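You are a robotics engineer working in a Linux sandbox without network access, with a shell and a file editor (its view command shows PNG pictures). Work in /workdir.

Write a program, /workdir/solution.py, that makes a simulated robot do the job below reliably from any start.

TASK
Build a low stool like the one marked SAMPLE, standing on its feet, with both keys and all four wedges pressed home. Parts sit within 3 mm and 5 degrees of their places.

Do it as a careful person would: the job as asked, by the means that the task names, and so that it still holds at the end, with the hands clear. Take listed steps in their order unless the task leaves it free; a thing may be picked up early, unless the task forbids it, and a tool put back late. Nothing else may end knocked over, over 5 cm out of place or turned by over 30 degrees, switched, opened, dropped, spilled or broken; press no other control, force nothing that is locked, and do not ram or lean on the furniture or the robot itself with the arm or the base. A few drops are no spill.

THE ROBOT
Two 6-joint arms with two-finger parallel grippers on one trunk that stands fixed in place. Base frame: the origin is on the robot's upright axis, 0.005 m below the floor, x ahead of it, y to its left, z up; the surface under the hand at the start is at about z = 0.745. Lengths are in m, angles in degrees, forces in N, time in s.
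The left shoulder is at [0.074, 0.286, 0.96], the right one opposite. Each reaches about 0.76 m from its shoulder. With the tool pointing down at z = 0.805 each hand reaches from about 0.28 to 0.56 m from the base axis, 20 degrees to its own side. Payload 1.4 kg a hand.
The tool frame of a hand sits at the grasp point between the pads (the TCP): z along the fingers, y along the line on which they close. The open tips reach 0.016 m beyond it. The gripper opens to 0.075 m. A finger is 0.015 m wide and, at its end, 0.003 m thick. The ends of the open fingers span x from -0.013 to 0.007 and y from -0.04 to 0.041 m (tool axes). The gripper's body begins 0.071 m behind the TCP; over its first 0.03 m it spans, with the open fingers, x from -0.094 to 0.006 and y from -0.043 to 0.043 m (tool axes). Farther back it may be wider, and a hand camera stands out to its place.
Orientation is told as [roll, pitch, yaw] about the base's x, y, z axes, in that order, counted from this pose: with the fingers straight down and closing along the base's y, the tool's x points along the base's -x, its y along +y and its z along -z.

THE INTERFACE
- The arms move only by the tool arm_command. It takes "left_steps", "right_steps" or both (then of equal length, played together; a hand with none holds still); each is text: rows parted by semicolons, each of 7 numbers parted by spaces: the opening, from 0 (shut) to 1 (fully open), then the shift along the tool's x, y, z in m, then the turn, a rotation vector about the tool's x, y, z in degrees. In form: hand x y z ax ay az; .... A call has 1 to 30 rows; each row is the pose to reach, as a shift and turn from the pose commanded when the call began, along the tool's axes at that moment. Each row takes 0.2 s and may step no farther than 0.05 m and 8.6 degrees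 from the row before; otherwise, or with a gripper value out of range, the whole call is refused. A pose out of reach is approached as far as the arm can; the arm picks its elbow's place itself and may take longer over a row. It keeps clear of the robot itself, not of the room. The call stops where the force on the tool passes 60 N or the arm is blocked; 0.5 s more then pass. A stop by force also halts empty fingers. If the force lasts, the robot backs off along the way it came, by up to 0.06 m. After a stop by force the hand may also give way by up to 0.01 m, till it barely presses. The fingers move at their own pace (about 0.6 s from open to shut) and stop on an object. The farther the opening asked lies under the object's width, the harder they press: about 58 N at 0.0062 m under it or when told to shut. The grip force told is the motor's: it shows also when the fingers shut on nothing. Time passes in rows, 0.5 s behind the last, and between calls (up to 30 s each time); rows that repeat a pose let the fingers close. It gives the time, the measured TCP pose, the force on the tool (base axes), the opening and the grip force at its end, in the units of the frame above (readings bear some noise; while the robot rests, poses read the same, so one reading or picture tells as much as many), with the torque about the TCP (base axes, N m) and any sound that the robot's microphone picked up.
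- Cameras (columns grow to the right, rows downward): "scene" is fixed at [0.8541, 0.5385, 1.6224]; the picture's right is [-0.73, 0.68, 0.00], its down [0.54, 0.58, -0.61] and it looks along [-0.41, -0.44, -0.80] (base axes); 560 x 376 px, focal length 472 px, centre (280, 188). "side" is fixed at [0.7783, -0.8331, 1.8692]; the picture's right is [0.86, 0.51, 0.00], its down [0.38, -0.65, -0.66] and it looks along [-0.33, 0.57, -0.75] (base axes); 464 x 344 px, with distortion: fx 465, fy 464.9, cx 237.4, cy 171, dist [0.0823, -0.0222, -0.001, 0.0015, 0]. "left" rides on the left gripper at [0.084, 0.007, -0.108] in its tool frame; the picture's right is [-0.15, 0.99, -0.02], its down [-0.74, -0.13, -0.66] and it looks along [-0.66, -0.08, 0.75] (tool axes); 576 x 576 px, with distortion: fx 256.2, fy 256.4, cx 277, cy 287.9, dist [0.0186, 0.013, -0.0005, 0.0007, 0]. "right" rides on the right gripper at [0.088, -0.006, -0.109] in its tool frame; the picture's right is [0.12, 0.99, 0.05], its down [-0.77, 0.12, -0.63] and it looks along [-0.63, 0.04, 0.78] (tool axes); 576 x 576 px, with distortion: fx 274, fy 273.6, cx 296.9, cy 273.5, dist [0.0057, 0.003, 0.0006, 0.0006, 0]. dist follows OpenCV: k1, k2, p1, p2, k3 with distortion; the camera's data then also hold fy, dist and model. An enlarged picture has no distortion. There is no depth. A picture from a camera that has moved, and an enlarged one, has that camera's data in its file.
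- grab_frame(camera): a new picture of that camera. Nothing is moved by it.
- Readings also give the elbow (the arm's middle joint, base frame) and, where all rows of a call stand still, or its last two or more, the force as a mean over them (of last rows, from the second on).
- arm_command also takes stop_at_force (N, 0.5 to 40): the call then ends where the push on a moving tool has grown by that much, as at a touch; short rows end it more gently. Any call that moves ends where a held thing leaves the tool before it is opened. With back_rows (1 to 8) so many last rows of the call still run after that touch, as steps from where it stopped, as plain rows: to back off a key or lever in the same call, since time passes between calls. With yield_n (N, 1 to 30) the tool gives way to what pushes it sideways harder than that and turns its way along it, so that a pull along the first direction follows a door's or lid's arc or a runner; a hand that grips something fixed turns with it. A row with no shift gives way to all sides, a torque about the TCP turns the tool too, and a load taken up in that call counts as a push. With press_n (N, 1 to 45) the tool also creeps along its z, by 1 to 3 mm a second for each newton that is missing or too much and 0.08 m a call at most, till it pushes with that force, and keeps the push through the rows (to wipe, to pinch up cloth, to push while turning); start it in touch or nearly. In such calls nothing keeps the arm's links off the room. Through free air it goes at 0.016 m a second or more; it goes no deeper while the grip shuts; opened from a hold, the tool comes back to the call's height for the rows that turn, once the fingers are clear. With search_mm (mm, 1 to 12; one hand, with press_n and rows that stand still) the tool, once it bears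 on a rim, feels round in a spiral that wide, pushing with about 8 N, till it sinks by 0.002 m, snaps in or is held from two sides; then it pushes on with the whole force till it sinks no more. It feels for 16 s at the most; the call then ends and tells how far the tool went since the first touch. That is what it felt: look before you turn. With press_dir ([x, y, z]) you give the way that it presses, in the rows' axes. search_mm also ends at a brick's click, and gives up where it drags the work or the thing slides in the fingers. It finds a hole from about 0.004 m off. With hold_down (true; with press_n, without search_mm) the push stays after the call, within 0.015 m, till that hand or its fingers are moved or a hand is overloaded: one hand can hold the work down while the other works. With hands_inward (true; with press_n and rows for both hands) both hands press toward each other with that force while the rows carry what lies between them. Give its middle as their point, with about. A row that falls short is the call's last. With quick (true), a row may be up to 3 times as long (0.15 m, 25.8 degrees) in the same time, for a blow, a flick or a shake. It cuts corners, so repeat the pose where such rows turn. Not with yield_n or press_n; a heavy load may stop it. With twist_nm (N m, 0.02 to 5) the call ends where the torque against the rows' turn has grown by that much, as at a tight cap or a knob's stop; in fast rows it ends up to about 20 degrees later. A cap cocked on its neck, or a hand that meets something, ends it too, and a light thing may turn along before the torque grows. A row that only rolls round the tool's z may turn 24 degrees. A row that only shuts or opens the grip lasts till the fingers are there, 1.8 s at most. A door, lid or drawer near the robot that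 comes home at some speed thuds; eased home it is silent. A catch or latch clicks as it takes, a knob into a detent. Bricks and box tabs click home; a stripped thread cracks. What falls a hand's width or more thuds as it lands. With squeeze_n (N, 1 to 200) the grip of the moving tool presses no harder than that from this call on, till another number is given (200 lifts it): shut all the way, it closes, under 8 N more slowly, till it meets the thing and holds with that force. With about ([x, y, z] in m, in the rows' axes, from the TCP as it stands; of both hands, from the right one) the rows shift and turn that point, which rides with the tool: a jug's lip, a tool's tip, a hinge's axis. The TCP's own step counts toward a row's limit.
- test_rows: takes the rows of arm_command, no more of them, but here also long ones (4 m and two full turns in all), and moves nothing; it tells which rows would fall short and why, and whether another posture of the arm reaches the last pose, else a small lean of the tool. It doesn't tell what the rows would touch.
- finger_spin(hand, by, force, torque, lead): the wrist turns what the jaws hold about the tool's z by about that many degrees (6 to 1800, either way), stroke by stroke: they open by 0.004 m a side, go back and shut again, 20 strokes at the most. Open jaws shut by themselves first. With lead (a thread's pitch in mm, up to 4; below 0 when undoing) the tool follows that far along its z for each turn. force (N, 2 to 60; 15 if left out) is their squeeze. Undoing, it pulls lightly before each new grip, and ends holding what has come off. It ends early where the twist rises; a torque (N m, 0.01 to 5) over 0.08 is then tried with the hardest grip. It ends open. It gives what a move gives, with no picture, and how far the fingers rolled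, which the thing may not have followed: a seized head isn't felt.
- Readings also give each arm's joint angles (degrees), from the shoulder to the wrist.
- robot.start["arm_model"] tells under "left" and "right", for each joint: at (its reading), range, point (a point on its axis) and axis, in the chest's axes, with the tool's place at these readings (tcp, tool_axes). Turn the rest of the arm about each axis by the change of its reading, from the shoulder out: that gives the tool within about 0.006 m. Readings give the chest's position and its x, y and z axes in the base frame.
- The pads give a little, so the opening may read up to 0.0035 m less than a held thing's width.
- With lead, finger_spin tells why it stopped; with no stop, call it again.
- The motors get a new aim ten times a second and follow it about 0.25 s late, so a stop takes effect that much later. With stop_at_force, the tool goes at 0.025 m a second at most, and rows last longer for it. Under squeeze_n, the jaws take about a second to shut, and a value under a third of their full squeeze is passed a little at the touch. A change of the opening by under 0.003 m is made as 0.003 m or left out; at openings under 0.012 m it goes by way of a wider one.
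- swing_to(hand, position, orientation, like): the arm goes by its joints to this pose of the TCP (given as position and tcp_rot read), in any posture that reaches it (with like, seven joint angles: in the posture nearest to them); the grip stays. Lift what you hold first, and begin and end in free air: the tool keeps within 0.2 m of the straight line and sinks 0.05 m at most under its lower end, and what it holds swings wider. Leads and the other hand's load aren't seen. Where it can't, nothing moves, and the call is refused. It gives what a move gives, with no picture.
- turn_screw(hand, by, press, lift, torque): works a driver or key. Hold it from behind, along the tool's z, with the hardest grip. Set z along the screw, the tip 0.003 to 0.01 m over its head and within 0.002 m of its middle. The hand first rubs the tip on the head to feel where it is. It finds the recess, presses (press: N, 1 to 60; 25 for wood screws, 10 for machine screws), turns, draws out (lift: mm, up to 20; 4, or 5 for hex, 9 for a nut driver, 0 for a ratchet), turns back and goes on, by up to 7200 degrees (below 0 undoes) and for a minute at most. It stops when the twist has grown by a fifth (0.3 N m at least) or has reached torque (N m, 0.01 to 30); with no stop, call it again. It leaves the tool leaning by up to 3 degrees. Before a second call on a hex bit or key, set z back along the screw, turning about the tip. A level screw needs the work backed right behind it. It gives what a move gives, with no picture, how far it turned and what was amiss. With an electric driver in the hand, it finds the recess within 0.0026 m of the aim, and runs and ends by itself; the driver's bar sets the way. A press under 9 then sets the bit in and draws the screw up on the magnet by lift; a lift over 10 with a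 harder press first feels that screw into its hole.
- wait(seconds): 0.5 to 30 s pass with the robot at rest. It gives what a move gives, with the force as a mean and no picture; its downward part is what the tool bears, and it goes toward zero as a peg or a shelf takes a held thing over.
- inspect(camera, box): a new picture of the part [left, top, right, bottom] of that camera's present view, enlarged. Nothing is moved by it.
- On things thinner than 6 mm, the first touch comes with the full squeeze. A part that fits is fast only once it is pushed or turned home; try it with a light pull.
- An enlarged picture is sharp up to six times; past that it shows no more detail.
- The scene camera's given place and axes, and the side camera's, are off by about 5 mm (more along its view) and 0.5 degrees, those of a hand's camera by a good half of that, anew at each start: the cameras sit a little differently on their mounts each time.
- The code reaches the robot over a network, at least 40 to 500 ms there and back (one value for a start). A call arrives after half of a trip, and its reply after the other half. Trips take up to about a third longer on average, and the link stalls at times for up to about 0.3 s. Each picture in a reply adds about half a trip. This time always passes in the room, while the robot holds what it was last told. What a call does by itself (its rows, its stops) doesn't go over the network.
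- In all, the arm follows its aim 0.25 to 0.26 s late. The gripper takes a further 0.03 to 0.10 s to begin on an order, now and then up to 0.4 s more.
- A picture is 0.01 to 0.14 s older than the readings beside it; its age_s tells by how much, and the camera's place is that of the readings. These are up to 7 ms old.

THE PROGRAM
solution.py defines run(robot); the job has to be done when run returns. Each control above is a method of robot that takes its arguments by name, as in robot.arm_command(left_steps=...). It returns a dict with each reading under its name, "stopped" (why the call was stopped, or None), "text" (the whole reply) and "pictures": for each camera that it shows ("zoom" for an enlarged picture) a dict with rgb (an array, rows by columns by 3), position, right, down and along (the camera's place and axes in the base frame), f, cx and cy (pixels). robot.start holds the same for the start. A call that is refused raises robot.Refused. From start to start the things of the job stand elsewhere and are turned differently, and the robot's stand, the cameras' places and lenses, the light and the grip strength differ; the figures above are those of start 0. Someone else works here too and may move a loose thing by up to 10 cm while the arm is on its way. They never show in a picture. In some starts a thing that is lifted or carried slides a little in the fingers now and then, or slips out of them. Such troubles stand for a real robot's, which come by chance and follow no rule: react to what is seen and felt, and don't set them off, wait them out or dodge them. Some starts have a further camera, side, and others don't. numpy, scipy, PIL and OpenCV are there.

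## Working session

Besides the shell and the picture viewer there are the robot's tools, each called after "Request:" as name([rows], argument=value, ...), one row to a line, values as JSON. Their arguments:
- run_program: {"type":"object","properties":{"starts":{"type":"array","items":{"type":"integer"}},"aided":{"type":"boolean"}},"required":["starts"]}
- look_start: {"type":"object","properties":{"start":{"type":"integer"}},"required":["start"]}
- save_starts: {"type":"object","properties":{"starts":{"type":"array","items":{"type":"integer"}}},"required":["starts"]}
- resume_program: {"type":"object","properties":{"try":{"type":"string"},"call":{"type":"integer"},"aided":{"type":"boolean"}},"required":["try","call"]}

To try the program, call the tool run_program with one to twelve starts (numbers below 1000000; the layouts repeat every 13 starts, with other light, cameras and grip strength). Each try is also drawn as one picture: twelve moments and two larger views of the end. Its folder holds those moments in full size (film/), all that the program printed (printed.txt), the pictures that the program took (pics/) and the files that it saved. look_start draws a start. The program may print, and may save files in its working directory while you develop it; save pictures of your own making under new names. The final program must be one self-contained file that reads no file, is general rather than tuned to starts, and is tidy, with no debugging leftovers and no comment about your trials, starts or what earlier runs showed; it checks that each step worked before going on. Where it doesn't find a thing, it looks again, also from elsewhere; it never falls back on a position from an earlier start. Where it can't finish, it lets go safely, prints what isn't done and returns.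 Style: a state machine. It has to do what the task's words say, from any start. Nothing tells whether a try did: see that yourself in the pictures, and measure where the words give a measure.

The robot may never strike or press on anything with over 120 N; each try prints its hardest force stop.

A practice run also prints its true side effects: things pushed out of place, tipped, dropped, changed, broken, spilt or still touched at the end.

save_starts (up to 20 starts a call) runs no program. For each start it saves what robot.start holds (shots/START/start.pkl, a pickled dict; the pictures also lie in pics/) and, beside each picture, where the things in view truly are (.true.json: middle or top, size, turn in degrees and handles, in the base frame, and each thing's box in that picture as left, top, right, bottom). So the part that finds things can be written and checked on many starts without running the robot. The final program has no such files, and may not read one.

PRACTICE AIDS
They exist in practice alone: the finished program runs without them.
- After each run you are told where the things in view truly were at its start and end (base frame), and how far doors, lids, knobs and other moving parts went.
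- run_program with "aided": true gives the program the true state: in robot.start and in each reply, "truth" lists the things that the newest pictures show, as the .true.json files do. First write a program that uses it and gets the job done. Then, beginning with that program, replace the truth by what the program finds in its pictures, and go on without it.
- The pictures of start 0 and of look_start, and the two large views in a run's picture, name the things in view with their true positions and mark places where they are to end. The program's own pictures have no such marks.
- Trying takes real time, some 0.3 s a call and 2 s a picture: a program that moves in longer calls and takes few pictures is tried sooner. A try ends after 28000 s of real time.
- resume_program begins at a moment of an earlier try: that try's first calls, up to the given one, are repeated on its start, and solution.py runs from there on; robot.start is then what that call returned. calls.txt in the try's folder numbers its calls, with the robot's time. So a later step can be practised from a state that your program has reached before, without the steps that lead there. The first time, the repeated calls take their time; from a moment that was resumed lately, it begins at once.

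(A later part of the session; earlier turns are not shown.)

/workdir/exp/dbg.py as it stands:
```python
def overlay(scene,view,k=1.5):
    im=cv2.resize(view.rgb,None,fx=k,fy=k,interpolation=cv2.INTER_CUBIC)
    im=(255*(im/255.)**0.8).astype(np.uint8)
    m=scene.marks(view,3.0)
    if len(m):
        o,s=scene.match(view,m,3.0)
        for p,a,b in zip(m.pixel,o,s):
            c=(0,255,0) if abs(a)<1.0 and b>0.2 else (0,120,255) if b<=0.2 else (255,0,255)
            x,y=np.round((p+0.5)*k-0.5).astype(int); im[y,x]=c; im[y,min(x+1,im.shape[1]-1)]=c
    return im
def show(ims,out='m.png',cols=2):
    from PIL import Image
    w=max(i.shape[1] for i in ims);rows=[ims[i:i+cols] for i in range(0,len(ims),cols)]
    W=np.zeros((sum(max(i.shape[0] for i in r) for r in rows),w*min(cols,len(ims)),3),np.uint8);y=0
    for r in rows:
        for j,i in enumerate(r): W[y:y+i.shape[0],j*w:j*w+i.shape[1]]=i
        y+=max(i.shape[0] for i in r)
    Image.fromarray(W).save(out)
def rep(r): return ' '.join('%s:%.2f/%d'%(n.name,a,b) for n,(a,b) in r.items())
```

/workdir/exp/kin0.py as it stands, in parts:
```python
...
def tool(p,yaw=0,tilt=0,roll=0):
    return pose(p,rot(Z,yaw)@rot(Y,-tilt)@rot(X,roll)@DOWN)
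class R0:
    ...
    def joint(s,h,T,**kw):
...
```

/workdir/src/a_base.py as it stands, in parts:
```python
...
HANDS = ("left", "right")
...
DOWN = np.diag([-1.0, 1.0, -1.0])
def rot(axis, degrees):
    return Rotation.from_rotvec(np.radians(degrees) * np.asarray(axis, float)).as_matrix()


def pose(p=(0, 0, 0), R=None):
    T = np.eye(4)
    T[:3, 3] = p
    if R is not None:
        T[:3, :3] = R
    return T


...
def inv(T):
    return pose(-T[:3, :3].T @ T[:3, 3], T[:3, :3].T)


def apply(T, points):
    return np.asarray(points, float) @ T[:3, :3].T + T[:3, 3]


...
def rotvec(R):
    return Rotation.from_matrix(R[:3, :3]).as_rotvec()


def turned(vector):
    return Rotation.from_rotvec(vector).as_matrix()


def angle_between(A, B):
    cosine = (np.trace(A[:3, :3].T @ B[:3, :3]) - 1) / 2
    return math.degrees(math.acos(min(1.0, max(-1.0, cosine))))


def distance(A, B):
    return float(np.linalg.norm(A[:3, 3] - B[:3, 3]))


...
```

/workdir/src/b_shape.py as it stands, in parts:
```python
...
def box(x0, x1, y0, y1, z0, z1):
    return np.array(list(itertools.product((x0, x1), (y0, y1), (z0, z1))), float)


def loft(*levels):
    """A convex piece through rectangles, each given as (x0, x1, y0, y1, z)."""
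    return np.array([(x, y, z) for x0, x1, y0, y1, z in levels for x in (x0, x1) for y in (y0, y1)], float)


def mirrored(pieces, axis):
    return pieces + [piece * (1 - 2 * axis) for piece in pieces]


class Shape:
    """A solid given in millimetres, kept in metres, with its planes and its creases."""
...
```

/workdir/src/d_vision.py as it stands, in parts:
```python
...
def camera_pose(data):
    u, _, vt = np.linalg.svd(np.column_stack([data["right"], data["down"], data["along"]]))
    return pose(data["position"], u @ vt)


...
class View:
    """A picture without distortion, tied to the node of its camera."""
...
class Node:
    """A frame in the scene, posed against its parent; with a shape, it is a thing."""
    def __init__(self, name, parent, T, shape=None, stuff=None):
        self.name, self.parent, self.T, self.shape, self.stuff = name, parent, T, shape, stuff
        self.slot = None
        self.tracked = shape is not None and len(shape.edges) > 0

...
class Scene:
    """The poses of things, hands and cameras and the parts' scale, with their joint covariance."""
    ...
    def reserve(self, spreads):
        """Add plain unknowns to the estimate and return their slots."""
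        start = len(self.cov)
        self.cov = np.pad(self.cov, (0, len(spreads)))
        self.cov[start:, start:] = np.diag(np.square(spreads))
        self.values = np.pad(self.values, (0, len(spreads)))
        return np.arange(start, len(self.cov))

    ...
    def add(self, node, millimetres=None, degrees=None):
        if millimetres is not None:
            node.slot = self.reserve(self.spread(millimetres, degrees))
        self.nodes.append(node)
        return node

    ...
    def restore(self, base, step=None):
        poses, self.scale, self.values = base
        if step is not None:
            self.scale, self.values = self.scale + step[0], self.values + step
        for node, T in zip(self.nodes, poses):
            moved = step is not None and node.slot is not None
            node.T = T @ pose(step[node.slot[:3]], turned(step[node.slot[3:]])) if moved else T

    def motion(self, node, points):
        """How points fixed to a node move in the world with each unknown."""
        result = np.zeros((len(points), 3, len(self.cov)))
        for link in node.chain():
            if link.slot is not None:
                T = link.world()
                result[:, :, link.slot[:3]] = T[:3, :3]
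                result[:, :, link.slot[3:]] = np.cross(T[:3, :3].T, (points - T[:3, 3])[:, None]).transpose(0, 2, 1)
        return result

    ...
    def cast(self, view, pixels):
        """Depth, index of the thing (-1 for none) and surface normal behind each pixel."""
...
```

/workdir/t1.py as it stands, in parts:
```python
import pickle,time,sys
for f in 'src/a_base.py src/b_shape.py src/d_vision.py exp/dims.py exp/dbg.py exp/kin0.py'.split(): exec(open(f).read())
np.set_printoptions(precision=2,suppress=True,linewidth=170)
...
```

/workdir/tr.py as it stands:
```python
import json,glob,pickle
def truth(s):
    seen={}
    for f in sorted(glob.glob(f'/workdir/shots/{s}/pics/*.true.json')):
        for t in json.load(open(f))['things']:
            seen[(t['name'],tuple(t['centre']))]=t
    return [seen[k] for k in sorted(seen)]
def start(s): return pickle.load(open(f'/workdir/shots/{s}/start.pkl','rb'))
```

```bash
cd /workdir; cat > src/c_parts.py <<'EOF'


# ----------------------------------------------------------------------------
# The stool's parts, the racks and the robot, in millimetres at scale 1.
# In the stool's frame x runs along the stretcher, y across and z up from the bench.
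# ----------------------------------------------------------------------------


def make_part_shapes():
    def prong(side):
        levels = ((10, 0.4, 15, 114), (10, 2.4, 15, 127.2), (8, 2.83, 13, 130))
        return loft(*[(-x, x, 34 + side * inner, 34 + side * outer, z) for x, inner, outer, z in levels])

    toe = np.vstack([box(-21, 21, 35.4, 66, 0, 24), box(-21, 21, 82, 82, 0, 12)[:4], [(21, 82, 0), (21, 82, 12)]])
    nose = np.vstack([box(119, 137, -12, 12, 7, 37), [(141, y, z) for y in (-9.2, 9.2) for z in (9.8, 34.2)]])
    stub = loft((-8, 8, -33, 33, -18), (-10, 10, -35, 35, -15), (-10, 10, -35, 35, 0))
    pieces = {
        "foot": mirrored([np.unique(toe, axis=0)], Y) + mirrored([box(10.4, 21, -35.4, 35.4, 0, 24)], X)
        + [box(-10.4, 10.4, -35.4, 35.4, 0, 5)],
        "end": mirrored([box(-10, 10, 12.4, 63, 0, 110), box(-10, 10, 19, 49, 110, 114), prong(1), prong(-1)], Y)
        + [box(-10, 10, -12.4, 12.4, 0, 38.6), box(-10, 10, -12.4, 12.4, 69.4, 110), stub],
        "stretcher": [box(-85, 85, -12, 12, 0, 44)]
        + mirrored([box(85, 103, -12, 12, 7, 37), nose] + mirrored([box(103, 119, 5.4, 12, 7, 37)], Y), X),
        "board": [box(-84.6, 84.6, -28, 28, 0, 18)]
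        + mirrored([box(105.4, 140, -28, 28, 0, 18)] + mirrored([box(84.6, 105.4, 15.4, 28, 0, 18)], Y), X),
        "key": [loft((-4.75, 4.75, -5, 5, 0), (-8.75, 8.75, -5, 5, 64))],
        "wedge": [loft((-9.5, 9.5, -0.65, 0.65, 0), (-9.5, 9.5, -3.63, 3.63, 36))],
        "end rack": [box(-65, 65, -52, 52, 0, 22)],
        "key rack": [box(-95, 95, -47.5, 47.5, 0, 22)],
    }
    return {kind: Shape(solid) for kind, solid in pieces.items()}


def drum(x, radius, z0, z1):
    ring = np.radians(np.arange(22.5, 360, 45))
    return np.array([(x + radius * math.cos(a), radius * math.sin(a), z) for a in ring for z in (z0, z1)])


def finger_shape(side):
    """One finger in tool axes, with its pad at y = 0."""
    levels = [(-4, 0, 2.2, 16), (-25, 0, 6.5, -9), (-44, 0.7, 14, -27), (-64, 1.3, 19.5, -40),
              (-95, 2, 25, -52), (-95, 2, 25, -70)]
    rings = [(back, 7, side * inner, side * outer, z) for back, inner, outer, z in levels]
    return Shape([loft(a, b) for a, b in zip(rings, rings[1:])], creases=False)


def palm_shape(mount):
    """The gripper's body with its camera on a stalk, in tool axes."""
    lens = apply(pose(mount[:3, 3] * 1000, mount[:3, :3]), box(-11, 11, -11, 11, -21, 4))
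    _, y, z = lens.mean(0)
    stalk = box(-16, lens[:, 0].mean() - 8, min(y, 0) - 5, max(y, 0) + 5, z - 7, z + 3)
    return Shape([box(-95, 7, -43, 43, -88, -61), box(-94, -70, -18, 18, -107, -88), drum(-44, 32, -198, -88),
                  lens, stalk], creases=False)


def link_shapes():
    """Upper arm, forearm and wrist, each in the frame of the joint that drives it."""
    return [Shape(pieces, creases=False) for pieces in (
        [box(-40, 40, -45, 45, -40, 300)],
        [box(-92, 36, -42, 42, -38, 70), box(-92, -28, -36, 36, 70, 278)],
        [box(-34, 34, -36, 36, -32, 45), box(-98, -30, -32, 32, 20, 110)])]


TRUNK = [box(-80, 135, -385, 385, 855, 900), box(-75, 75, -75, 75, 0, 860), box(-90, 10, -45, 45, 900, 1500)]
EOF
cat > src/e_arm.py <<'EOF'


# ----------------------------------------------------------------------------
# The arms. The left one is the mirror image of the right one.
# ----------------------------------------------------------------------------

JOINT_LIMITS = np.array([[-148, 173], [-88, 118], [2, 175], [-88, 88], [2, 178], [-118, 118]], float)
JOINT_AXES = (Z, Y, Y, Y, X, Y)
JOINT_PLACES = np.array([(0.06, -0.3, 0.96), (0.02, 0, 0), (0, 0, 0.264), (-0.06, 0, 0.245), (0, 0, 0.074), (0, 0, 0)])
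FLANGE = pose((0.044, 0.1663, 0), np.array([[1, 0, 0], [0, 0, 1], [0, -1, 0]], float))
MIRROR = np.diag([1.0, -1.0, 1.0, 1.0])
FULL_OPENING = 0.075
# How far a joint trails its command through friction, and the link its motor through play (degrees).
FRICTION = np.array([0.12, 0.2, 0.25, 0.52, 0.62, 0.68])
BACKLASH = np.array([0.14, 0.08, 0.04, 0.09, 0.17, 0.17])
WANDER = np.array([0.1, 0.12, 0.12, 0.2, 0.15, 0.15])


def joint_frames(hand, q):
    """The frames behind the six joints, then the tool's."""
    frames, T = [], np.eye(4)
    for place, (i, j), angle in zip(JOINT_PLACES, ((0, 1), (2, 0), (2, 0), (2, 0), (1, 2), (2, 0)), np.radians(q)):
        step = pose(place)
        step[i, i] = step[j, j] = math.cos(angle)
        step[j, i], step[i, j] = math.sin(angle), -math.sin(angle)
        T = T @ step
        frames.append(T)
    frames = np.array(frames + [T @ FLANGE])
    return MIRROR @ frames @ MIRROR if hand == "left" else frames


def forward(hand, q):
    return joint_frames(hand, q)[-1]


def jacobian(hand, q, point):
    """Shift of a point on the tool (m) and turn of the tool (rad) per radian of each joint."""
    frames = joint_frames(hand, q)
    axes = np.array([T[:3, :3] @ (axis * (-1, 1, -1) if hand == "left" else axis) for T, axis in zip(frames, JOINT_AXES)])
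    return np.hstack([np.cross(axes, point - frames[:6, :3, 3]), axes]).T


def inverse(hand, T):
    """The elbow-up joint angles for a tool pose, whatever the limits, or None beyond the arm's length."""
    if hand == "left":
        T = MIRROR @ T @ MIRROR
    wx, wy, wz = T[:3, 3] - 0.044 * T[:3, 0] - 0.1663 * T[:3, 2] - JOINT_PLACES[0]
    swing = math.atan2(wy, wx)
    c, s = math.cos(swing), math.sin(swing)
    R = np.array([[c, s, 0], [-s, c, 0], [0, 0, 1]]) @ T[:3, :3]
    side = math.acos(min(1.0, max(-1.0, R[1, 2])))
    pitch = math.atan2(R[0, 2], R[2, 2]) % (2 * math.pi)
    c, s = math.cos(pitch), math.sin(pitch)
    roll = math.atan2(R[1, 0] * math.sin(side) - (s * R[0, 0] + c * R[2, 0]) * math.cos(side), c * R[0, 0] - s * R[2, 0])
    out, up = math.hypot(wx, wy) - 0.02 - 0.074 * s, wz - 0.074 * c
    upper, fore = 0.264, math.hypot(0.06, 0.245)
    cosine = (out * out + up * up - upper * upper - fore * fore) / (2 * upper * fore)
    if abs(cosine) > 1:
        return None
    bend = math.acos(cosine)
    shoulder = math.atan2(out, up) - math.atan2(fore * math.sin(bend), upper + fore * cosine)
    elbow = bend + math.atan2(0.06, 0.245)
    return np.degrees([swing, shoulder, elbow, pitch - shoulder - elbow, side, roll])


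def leeway(q):
    """Degrees to the nearest joint limit, the stretched elbow and a folded wrist counting as limits."""
    if q is None:
        return -math.inf
    return min((q - JOINT_LIMITS[:, 0]).min(), (JOINT_LIMITS[:, 1] - q).min(), (q[2] - 28) / 2, 68 - abs(q[4] - 90))


def tool_pose(p, yaw=0.0, tilt=0.0, roll=0.0):
    """Fingers down, turned by yaw, then leaning forward by tilt and sideways by roll."""
    return pose(p, rot(Z, yaw) @ rot(Y, -tilt) @ rot(X, roll) @ DOWN)


class Arm:
    """One arm: where it truly is, learnt from its camera, and commands that allow for its friction."""

    def __init__(self, robot, scene, hand):
        self.robot, self.scene, self.hand = robot, scene, hand
        self.errors = scene.reserve(np.radians([1.2, 1.2, 1.5, 1.8, 2.0, 2.2]))
        self.wander = scene.reserve(np.radians(WANDER))
        self.tool = scene.add(Node(hand + " tool", None, np.eye(4)))
        self.tool.slot = np.r_[self.errors, self.wander]
        self.mount = inv(self.read_pose(robot.start)) @ camera_pose(robot.start["pictures"][hand])
        self.camera = scene.add(Node(hand, self.tool, self.mount), 3.0, 0.35)
        self.palm = scene.add(Node(hand + " palm", self.tool, np.eye(4), palm_shape(self.mount), "robot"))
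        self.fingers = [scene.add(Node(hand + " finger", self.tool, np.eye(4), finger_shape(side), "robot"))
                        for side in (1, -1)]
        self.links = [scene.add(Node(hand + " link", None, np.eye(4), shape, "robot")) for shape in link_shapes()]
        self.q = np.delete(np.array(robot.start[hand + "_joint angles"], float), 2)
        self.lean, self.bias = np.zeros(6), np.zeros(6)
        self.aim = self.q.copy()
        self.grip, self.width, self.force, self.load = 1.0, FULL_OPENING, np.zeros(3), None
        self.sense(robot.start)

    def read_pose(self, reply):
        turn = Rotation.from_euler("xyz", reply[self.hand + "_tcp_rot"], degrees=True).as_matrix()
        return pose(reply[self.hand + "_position"], turn @ DOWN)

    def sense(self, reply):
        self.width = reply[self.hand + "_width"]
        self.force = np.array(reply.get(self.hand + "_mean force", reply[self.hand + "_ft_force"]), float)
        q = inverse(self.hand, self.read_pose(reply))
        listed = np.delete(np.array(reply[self.hand + "_joint angles"], float), 2)
        self.locate(q if q is not None and np.abs(q - listed).max() < 0.5 else listed)

    def sense_picture(self, data):
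        """A hand's picture carries a newer reading of that hand."""
        q = inverse(self.hand, camera_pose(data) @ inv(self.mount))
        if q is not None and np.abs(q - self.q).max() < 3:
            self.locate(q)

    def locate(self, q):
        """Pose the arm's nodes from read joint angles; what has moved is known less well."""
        scene = self.scene
        keep = np.exp(-np.abs(q - self.q) / 3.0 - 0.02)
        scene.values = scene.values.copy()
        scene.values[self.wander] *= keep
        scene.cov[self.wander, :] *= keep[:, None]
        scene.cov[:, self.wander] *= keep
        scene.cov[self.wander, self.wander] += (1 - keep ** 2) * np.radians(WANDER) ** 2
        self.q = q
        true = q + self.error()
        frames = joint_frames(self.hand, true)
        T = self.tool.T = frames[-1]
        local = np.kron(np.eye(2), T[:3, :3].T) @ jacobian(self.hand, true, T[:3, 3])
        self.tool.basis = np.hstack([local, local])
        for link, frame in zip(self.links, frames[1:4]):
            link.T = frame
        gap = self.width if self.load is None else self.load.gripped
        for finger, side in zip(self.fingers, (1, -1)):
            finger.T = pose((0, side * gap / 2, 0))

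    def error(self, lean=None):
        """True joint angles less read ones."""
        values = self.scene.values
        return np.degrees(values[self.errors] + values[self.wander]) - BACKLASH * (self.lean if lean is None else lean)

    def joints(self):
        return self.q + self.error()

    def trim(self):
        """At rest in free air: take the present gap between command and reading as the arm's sag."""
        self.bias = self.aim - self.q - FRICTION * self.lean

    def rows(self, path, extra=None):
        """Rows that take the true joints along a path; extra holds added command angles for each step."""
        origin, last, at = inv(forward(self.hand, self.aim)), self.aim, self.joints()
        rows = []
        for index, q in enumerate(path):
            self.lean = np.clip(self.lean + (q - at) / (0.25 * FRICTION), -1, 1)
            at = q
            aim = q - self.error() + self.bias + FRICTION * self.lean + (0 if extra is None else extra[index])
            aim = np.clip(aim, JOINT_LIMITS[:, 0] + 0.3, JOINT_LIMITS[:, 1] - 0.3)
            A, B = forward(self.hand, last), forward(self.hand, aim)
            count = int(max(distance(A, B) / 0.04, angle_between(A, B) / 7.0, np.abs(aim - last).max() / 9.0)) + 1
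            for t in np.arange(1, count + 1) / count:
                rows.append((last + t * (aim - last), self.lean))
            last = aim
        return rows

    def text(self, rows):
        origin = inv(forward(self.hand, self.aim))
        steps = [origin @ forward(self.hand, aim) for aim, _ in rows]
        return "; ".join(" ".join("%.6f" % v for v in (self.grip, *T[:3, 3], *np.degrees(rotvec(T)))) for T in steps)
EOF
python3 - <<'EOF'
s=open('src/e_arm.py').read()
s=s.replace("        origin, last, at = inv(forward(self.hand, self.aim)), self.aim, self.joints()\n","        last, at = self.aim, self.joints()\n")
open('src/e_arm.py','w').write(s)
s=open('src/d_vision.py').read()
s=s.replace("        self.slot = None\n","        self.slot, self.basis = None, np.eye(6)\n")
s=s.replace("""            moved = step is not None and node.slot is not None
            node.T = T @ pose(step[node.slot[:3]], turned(step[node.slot[3:]])) if moved else T
""","""            if step is not None and node.slot is not None:
                twist = node.basis @ step[node.slot]
                T = T @ pose(twist[:3], turned(twist[3:]))
            node.T = T
""")
s=s.replace("""                result[:, :, link.slot[:3]] = T[:3, :3]
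                result[:, :, link.slot[3:]] = np.cross(T[:3, :3].T, (points - T[:3, 3])[:, None]).transpose(0, 2, 1)
""","""                swept = np.cross(T[:3, :3].T, (points - T[:3, 3])[:, None]).transpose(0, 2, 1)
                result[:, :, link.slot] = T[:3, :3] @ link.basis[:3] + swept @ link.basis[3:]
""")
open('src/d_vision.py','w').write(s)
EOF
cat > t7.py <<'EOF'
import pickle,time,sys
for f in 'src/a_base.py src/b_shape.py src/c_parts.py src/d_vision.py src/e_arm.py exp/dbg.py'.split(): exec(open(f).read())
from tr import *
class Rb: pass
ims=[]
for s,c in ((3,'scene'),(5,'scene'),(9,'scene'),(6,'side')):
    rb=Rb(); rb.start=start(s); sc=Scene(0.96,0.03); arms={h:Arm(rb,sc,h) for h in HANDS}
    a=arms['left']; print(a.q, inverse('left',forward('left',a.q))-a.q, (forward('left',a.q+[0,0,0,0,0.01,0])[:3,3]-forward('left',a.q)[:3,3])/np.radians(.01)-jacobian('left',a.q,a.tool.T[:3,3])[:3,4])
    sc.add(Node('trunk',None,np.eye(4),Shape(TRUNK,False),'robot'))
    cam=sc.add(Node(c,None,camera_pose(rb.start['pictures'][c]))); v=View(rb.start['pictures'][c],cam)
    u=np.stack(np.meshgrid(np.arange(v.size[0]),np.arange(v.size[1])),-1).reshape(-1,2).astype(float)
    d,o,n=sc.cast(v,u); o=o.reshape(v.size[::-1]); n=n.reshape(*v.size[::-1],3); im=(255*(v.rgb/255.)**0.7).astype(np.uint8)
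    e=(o!=np.roll(o,1,0))|(o!=np.roll(o,1,1))|((n*np.roll(n,1,0)).sum(2)<0.5)|((n*np.roll(n,1,1)).sum(2)<0.5); im[e]=(255,255,0); ims.append(im)
show(ims)
EOF
python3 t7.py
```

```text
[10.05395607 12.51712568 96.23605631 70.78694717 90.28021327  9.5537042 ] [0.00000000e+00 0.00000000e+00 0.00000000e+00 0.00000000e+00
 0.00000000e+00 1.77635684e-15] [-1.59987299e-08  5.77115088e-07  1.45149213e-05]
[34.72418887 22.2065542  82.89375692 74.37713183 90.47638212 34.22262733] [-7.10542736e-15  0.00000000e+00  0.00000000e+00  0.00000000e+00
  0.00000000e+00  7.10542736e-15] [1.05193650e-06 1.75045728e-06 1.45293803e-05]
[29.17949462 12.41161984 88.70293446 78.49363303 90.32631922 28.47881519] [ 1.06581410e-14 -1.24344979e-14  2.84217094e-14 -2.84217094e-14
  0.00000000e+00  2.13162821e-14] [7.65223231e-07 1.57405340e-06 1.45223674e-05]
[52.62989625 34.04991457 64.50871396 80.95193788 89.48964659 51.93268693] [ 0.00000000e+00 -2.84217094e-14  9.94759830e-14 -7.10542736e-14
  0.00000000e+00 -7.10542736e-15] [2.42930979e-06 2.01103204e-06 1.44845652e-05]
```

View /workdir/m.png

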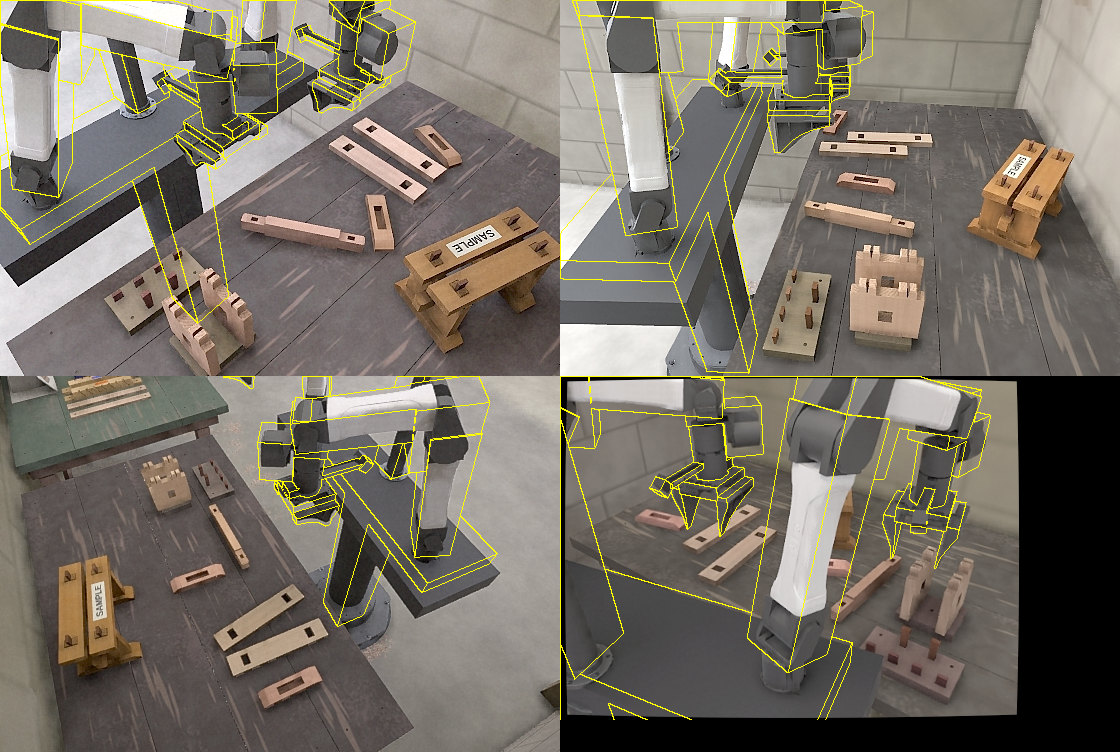

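```bash
cd /workdir && ls && cat mk.sh && cat src/a_base.py src/b_shape.py src/c_parts.py
```

```text
D.json
__pycache__
all_scene.png
exp
fitdims.py
k0.py
m.png
m2.png
mk.sh
mont.py
pics
runs
shots
solution.py
src
start0
t1.py
t2.py
t3.py
t4.py
t5.py
t6.py
t7.py
tr.py
#!/bin/bash
cd /workdir; cat "$@" > solution.py; python3 -m py_compile solution.py
import itertools
import math

import cv2
import numpy as np
from scipy.spatial import ConvexHull
from scipy.spatial.transform import Rotation

# ----------------------------------------------------------------------------
# Poses (4 x 4 matrices) and arm kinematics
# ----------------------------------------------------------------------------

HANDS = ("left", "right")
X, Y, Z = np.eye(3)
DOWN = np.diag([-1.0, 1.0, -1.0])


def rot(axis, degrees):
    return Rotation.from_rotvec(np.radians(degrees) * np.asarray(axis, float)).as_matrix()


def pose(p=(0, 0, 0), R=None):
    T = np.eye(4)
    T[:3, 3] = p
    if R is not None:
        T[:3, :3] = R
    return T


def flat_pose(x, y, z, yaw):
    return pose((x, y, z), rot(Z, yaw))


def inv(T):
    return pose(-T[:3, :3].T @ T[:3, 3], T[:3, :3].T)


def apply(T, points):
    return np.asarray(points, float) @ T[:3, :3].T + T[:3, 3]


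def shifted(T, shift):
    return pose(T[:3, 3] + shift, T[:3, :3])


def rotvec(R):
    return Rotation.from_matrix(R[:3, :3]).as_rotvec()


def turned(vector):
    return Rotation.from_rotvec(vector).as_matrix()


def angle_between(A, B):
    cosine = (np.trace(A[:3, :3].T @ B[:3, :3]) - 1) / 2
    return math.degrees(math.acos(min(1.0, max(-1.0, cosine))))


def distance(A, B):
    return float(np.linalg.norm(A[:3, 3] - B[:3, 3]))


def yaw_of(T):
    return math.degrees(math.atan2(T[1, 0] - T[0, 1], T[0, 0] + T[1, 1]))


def tilt_of(T):
    return math.degrees(math.acos(min(1.0, max(-1.0, T[2, 2]))))


def wrap(degrees, period=360.0):
    return (degrees + period / 2) % period - period / 2


def unit(v):
    return np.asarray(v, float) / max(np.linalg.norm(v), 1e-12)


def blend(A, B, t):
    R = A[:3, :3] @ turned(t * rotvec(A[:3, :3].T @ B[:3, :3]))
    return pose((1 - t) * A[:3, 3] + t * B[:3, 3], R)


# ----------------------------------------------------------------------------
# Solids made of convex pieces
# ----------------------------------------------------------------------------


def box(x0, x1, y0, y1, z0, z1):
    return np.array(list(itertools.product((x0, x1), (y0, y1), (z0, z1))), float)


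def loft(*levels):
    """A convex piece through rectangles, each given as (x0, x1, y0, y1, z)."""
    return np.array([(x, y, z) for x0, x1, y0, y1, z in levels for x in (x0, x1) for y in (y0, y1)], float)


def mirrored(pieces, axis):
    return pieces + [piece * (1 - 2 * axis) for piece in pieces]


class Shape:
    """A solid given in millimetres, kept in metres, with its planes and its creases."""

    def __init__(self, pieces, creases=True):
        self.pieces = [np.asarray(piece, float) / 1000 for piece in pieces]
        corners = np.vstack(self.pieces)
        self.low, self.high = corners.min(0), corners.max(0)
        self.middle = (self.low + self.high) / 2
        self.radius = float(np.linalg.norm(corners - self.middle, axis=1).max())
        faces = [self._faces(piece) for piece in self.pieces]
        most = max(len(planes) for planes in faces)
        self.planes = np.array([np.vstack([planes] + [planes[-1:]] * (most - len(planes))) for planes in faces])
        self.spans = self._creases(faces) if creases else []
        ends = [[self.pieces[k][i] * (1 - t) + self.pieces[k][j] * t for t in ts] for k, i, j, *ts in self.spans]
        self.edges = np.array(ends).reshape(-1, 2, 3)

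    @staticmethod
    def _faces(piece):
        equations = ConvexHull(piece).equations
        return equations[np.unique(equations.round(6) + 0.0, axis=0, return_index=True)[1]]

    def gap(self, points):
        """Roughly how far points lie outside the solid; negative inside."""
        return (np.tensordot(points, self.planes[..., :3], (-1, -1)) + self.planes[..., 3]).max(-1).min(-1)

    def _creases(self, faces):
        spans, taken = [], np.zeros((0, 3))
        ring = np.radians(np.arange(0, 360, 10) + 3.0)
        for k, (piece, planes) in enumerate(zip(self.pieces, faces)):
            on = np.abs(piece @ planes[:, :3].T + planes[:, 3]) < 1e-7
            for i, j in itertools.combinations(range(len(piece)), 2):
                along = piece[j] - piece[i]
                length = np.linalg.norm(along)
                if length < 0.002 or np.sum(on[i] & on[j]) < 2:
                    continue
                count = int(length / 0.001) + 1
                points = piece[i] + np.outer((np.arange(count) + 0.5) / count, along)
                u = planes[on[i] & on[j]][0, :3]
                probes = 1e-4 * (np.outer(np.cos(ring), u) + np.outer(np.sin(ring), np.cross(along / length, u)))
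                solid = np.sum(self.gap(points[:, None] + probes) < 0, axis=1)
                keep = (solid != len(ring) // 2) & (solid < len(ring))
                if len(taken):
                    keep &= np.linalg.norm(points[:, None] - taken, axis=2).min(1) > 0.00052
                runs = np.flatnonzero(np.diff(np.r_[0, keep, 0])).reshape(-1, 2)
                for a, b in runs:
                    if (b - a) * length / count >= 0.002:
                        spans.append((k, i, j, a / count, b / count))
                        taken = np.vstack([taken, points[a:b]])
        return spans

    def cast(self, origin, rays):
        """For rays from one origin: the multiple of each that meets the solid, and the normal there."""
        slope = np.tensordot(rays, self.planes[..., :3], (-1, -1))
        slope[np.abs(slope) < 1e-12] = 1e-12
        t = -(self.planes[..., :3] @ origin + self.planes[..., 3]) / slope
        entries = np.where(slope < 0, t, -np.inf)
        enter, leave = entries.max(-1), np.where(slope > 0, t, np.inf).min(-1)
        enter[(enter >= leave) | (enter <= 0)] = np.inf
        rows, piece = np.arange(len(rays)), enter.argmin(1)
        return enter[rows, piece], self.planes[piece, entries[rows, piece].argmax(-1), :3]


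# ----------------------------------------------------------------------------
# The stool's parts, the racks and the robot, in millimetres at scale 1.
# In the stool's frame x runs along the stretcher, y across and z up from the bench.
# ----------------------------------------------------------------------------


def make_part_shapes():
    def prong(side):
        levels = ((10, 0.4, 15, 114), (10, 2.4, 15, 127.2), (8, 2.83, 13, 130))
        return loft(*[(-x, x, 34 + side * inner, 34 + side * outer, z) for x, inner, outer, z in levels])

    toe = np.vstack([box(-21, 21, 35.4, 66, 0, 24), box(-21, 21, 82, 82, 0, 12)[:4], [(21, 82, 0), (21, 82, 12)]])
    nose = np.vstack([box(119, 137, -12, 12, 7, 37), [(141, y, z) for y in (-9.2, 9.2) for z in (9.8, 34.2)]])
    stub = loft((-8, 8, -33, 33, -18), (-10, 10, -35, 35, -15), (-10, 10, -35, 35, 0))
    pieces = {
        "foot": mirrored([np.unique(toe, axis=0)], Y) + mirrored([box(10.4, 21, -35.4, 35.4, 0, 24)], X)
        + [box(-10.4, 10.4, -35.4, 35.4, 0, 5)],
        "end": mirrored([box(-10, 10, 12.4, 63, 0, 110), box(-10, 10, 19, 49, 110, 114), prong(1), prong(-1)], Y)
        + [box(-10, 10, -12.4, 12.4, 0, 38.6), box(-10, 10, -12.4, 12.4, 69.4, 110), stub],
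        "stretcher": [box(-85, 85, -12, 12, 0, 44)]
        + mirrored([box(85, 103, -12, 12, 7, 37), nose] + mirrored([box(103, 119, 5.4, 12, 7, 37)], Y), X),
        "board": [box(-84.6, 84.6, -28, 28, 0, 18)]
        + mirrored([box(105.4, 140, -28, 28, 0, 18)] + mirrored([box(84.6, 105.4, 15.4, 28, 0, 18)], Y), X),
        "key": [loft((-4.75, 4.75, -5, 5, 0), (-8.75, 8.75, -5, 5, 64))],
        "wedge": [loft((-9.5, 9.5, -0.65, 0.65, 0), (-9.5, 9.5, -3.63, 3.63, 36))],
        "end rack": [box(-65, 65, -52, 52, 0, 22)],
        "key rack": [box(-95, 95, -47.5, 47.5, 0, 22)],
    }
    return {kind: Shape(solid) for kind, solid in pieces.items()}


def drum(x, radius, z0, z1):
    ring = np.radians(np.arange(22.5, 360, 45))
    return np.array([(x + radius * math.cos(a), radius * math.sin(a), z) for a in ring for z in (z0, z1)])


def finger_shape(side):
    """One finger in tool axes, with its pad at y = 0."""
    levels = [(-4, 0, 2.2, 16), (-25, 0, 6.5, -9), (-44, 0.7, 14, -27), (-64, 1.3, 19.5, -40),
              (-95, 2, 25, -52), (-95, 2, 25, -70)]
    rings = [(back, 7, side * inner, side * outer, z) for back, inner, outer, z in levels]
    return Shape([loft(a, b) for a, b in zip(rings, rings[1:])], creases=False)


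def palm_shape(mount):
    """The gripper's body with its camera on a stalk, in tool axes."""
    lens = apply(pose(mount[:3, 3] * 1000, mount[:3, :3]), box(-11, 11, -11, 11, -21, 4))
    _, y, z = lens.mean(0)
    stalk = box(-16, lens[:, 0].mean() - 8, min(y, 0) - 5, max(y, 0) + 5, z - 7, z + 3)
    return Shape([box(-95, 7, -43, 43, -88, -61), box(-94, -70, -18, 18, -107, -88), drum(-44, 32, -198, -88),
                  lens, stalk], creases=False)


def link_shapes():
    """Upper arm, forearm and wrist, each in the frame of the joint that drives it."""
    return [Shape(pieces, creases=False) for pieces in (
        [box(-40, 40, -45, 45, -40, 300)],
        [box(-92, 36, -42, 42, -38, 70), box(-92, -28, -36, 36, 70, 278)],
        [box(-34, 34, -36, 36, -32, 45), box(-98, -30, -32, 32, 20, 110)])]


TRUNK = [box(-80, 135, -385, 385, 855, 900), box(-75, 75, -75, 75, 0, 860), box(-90, 10, -45, 45, 900, 1500)]
```

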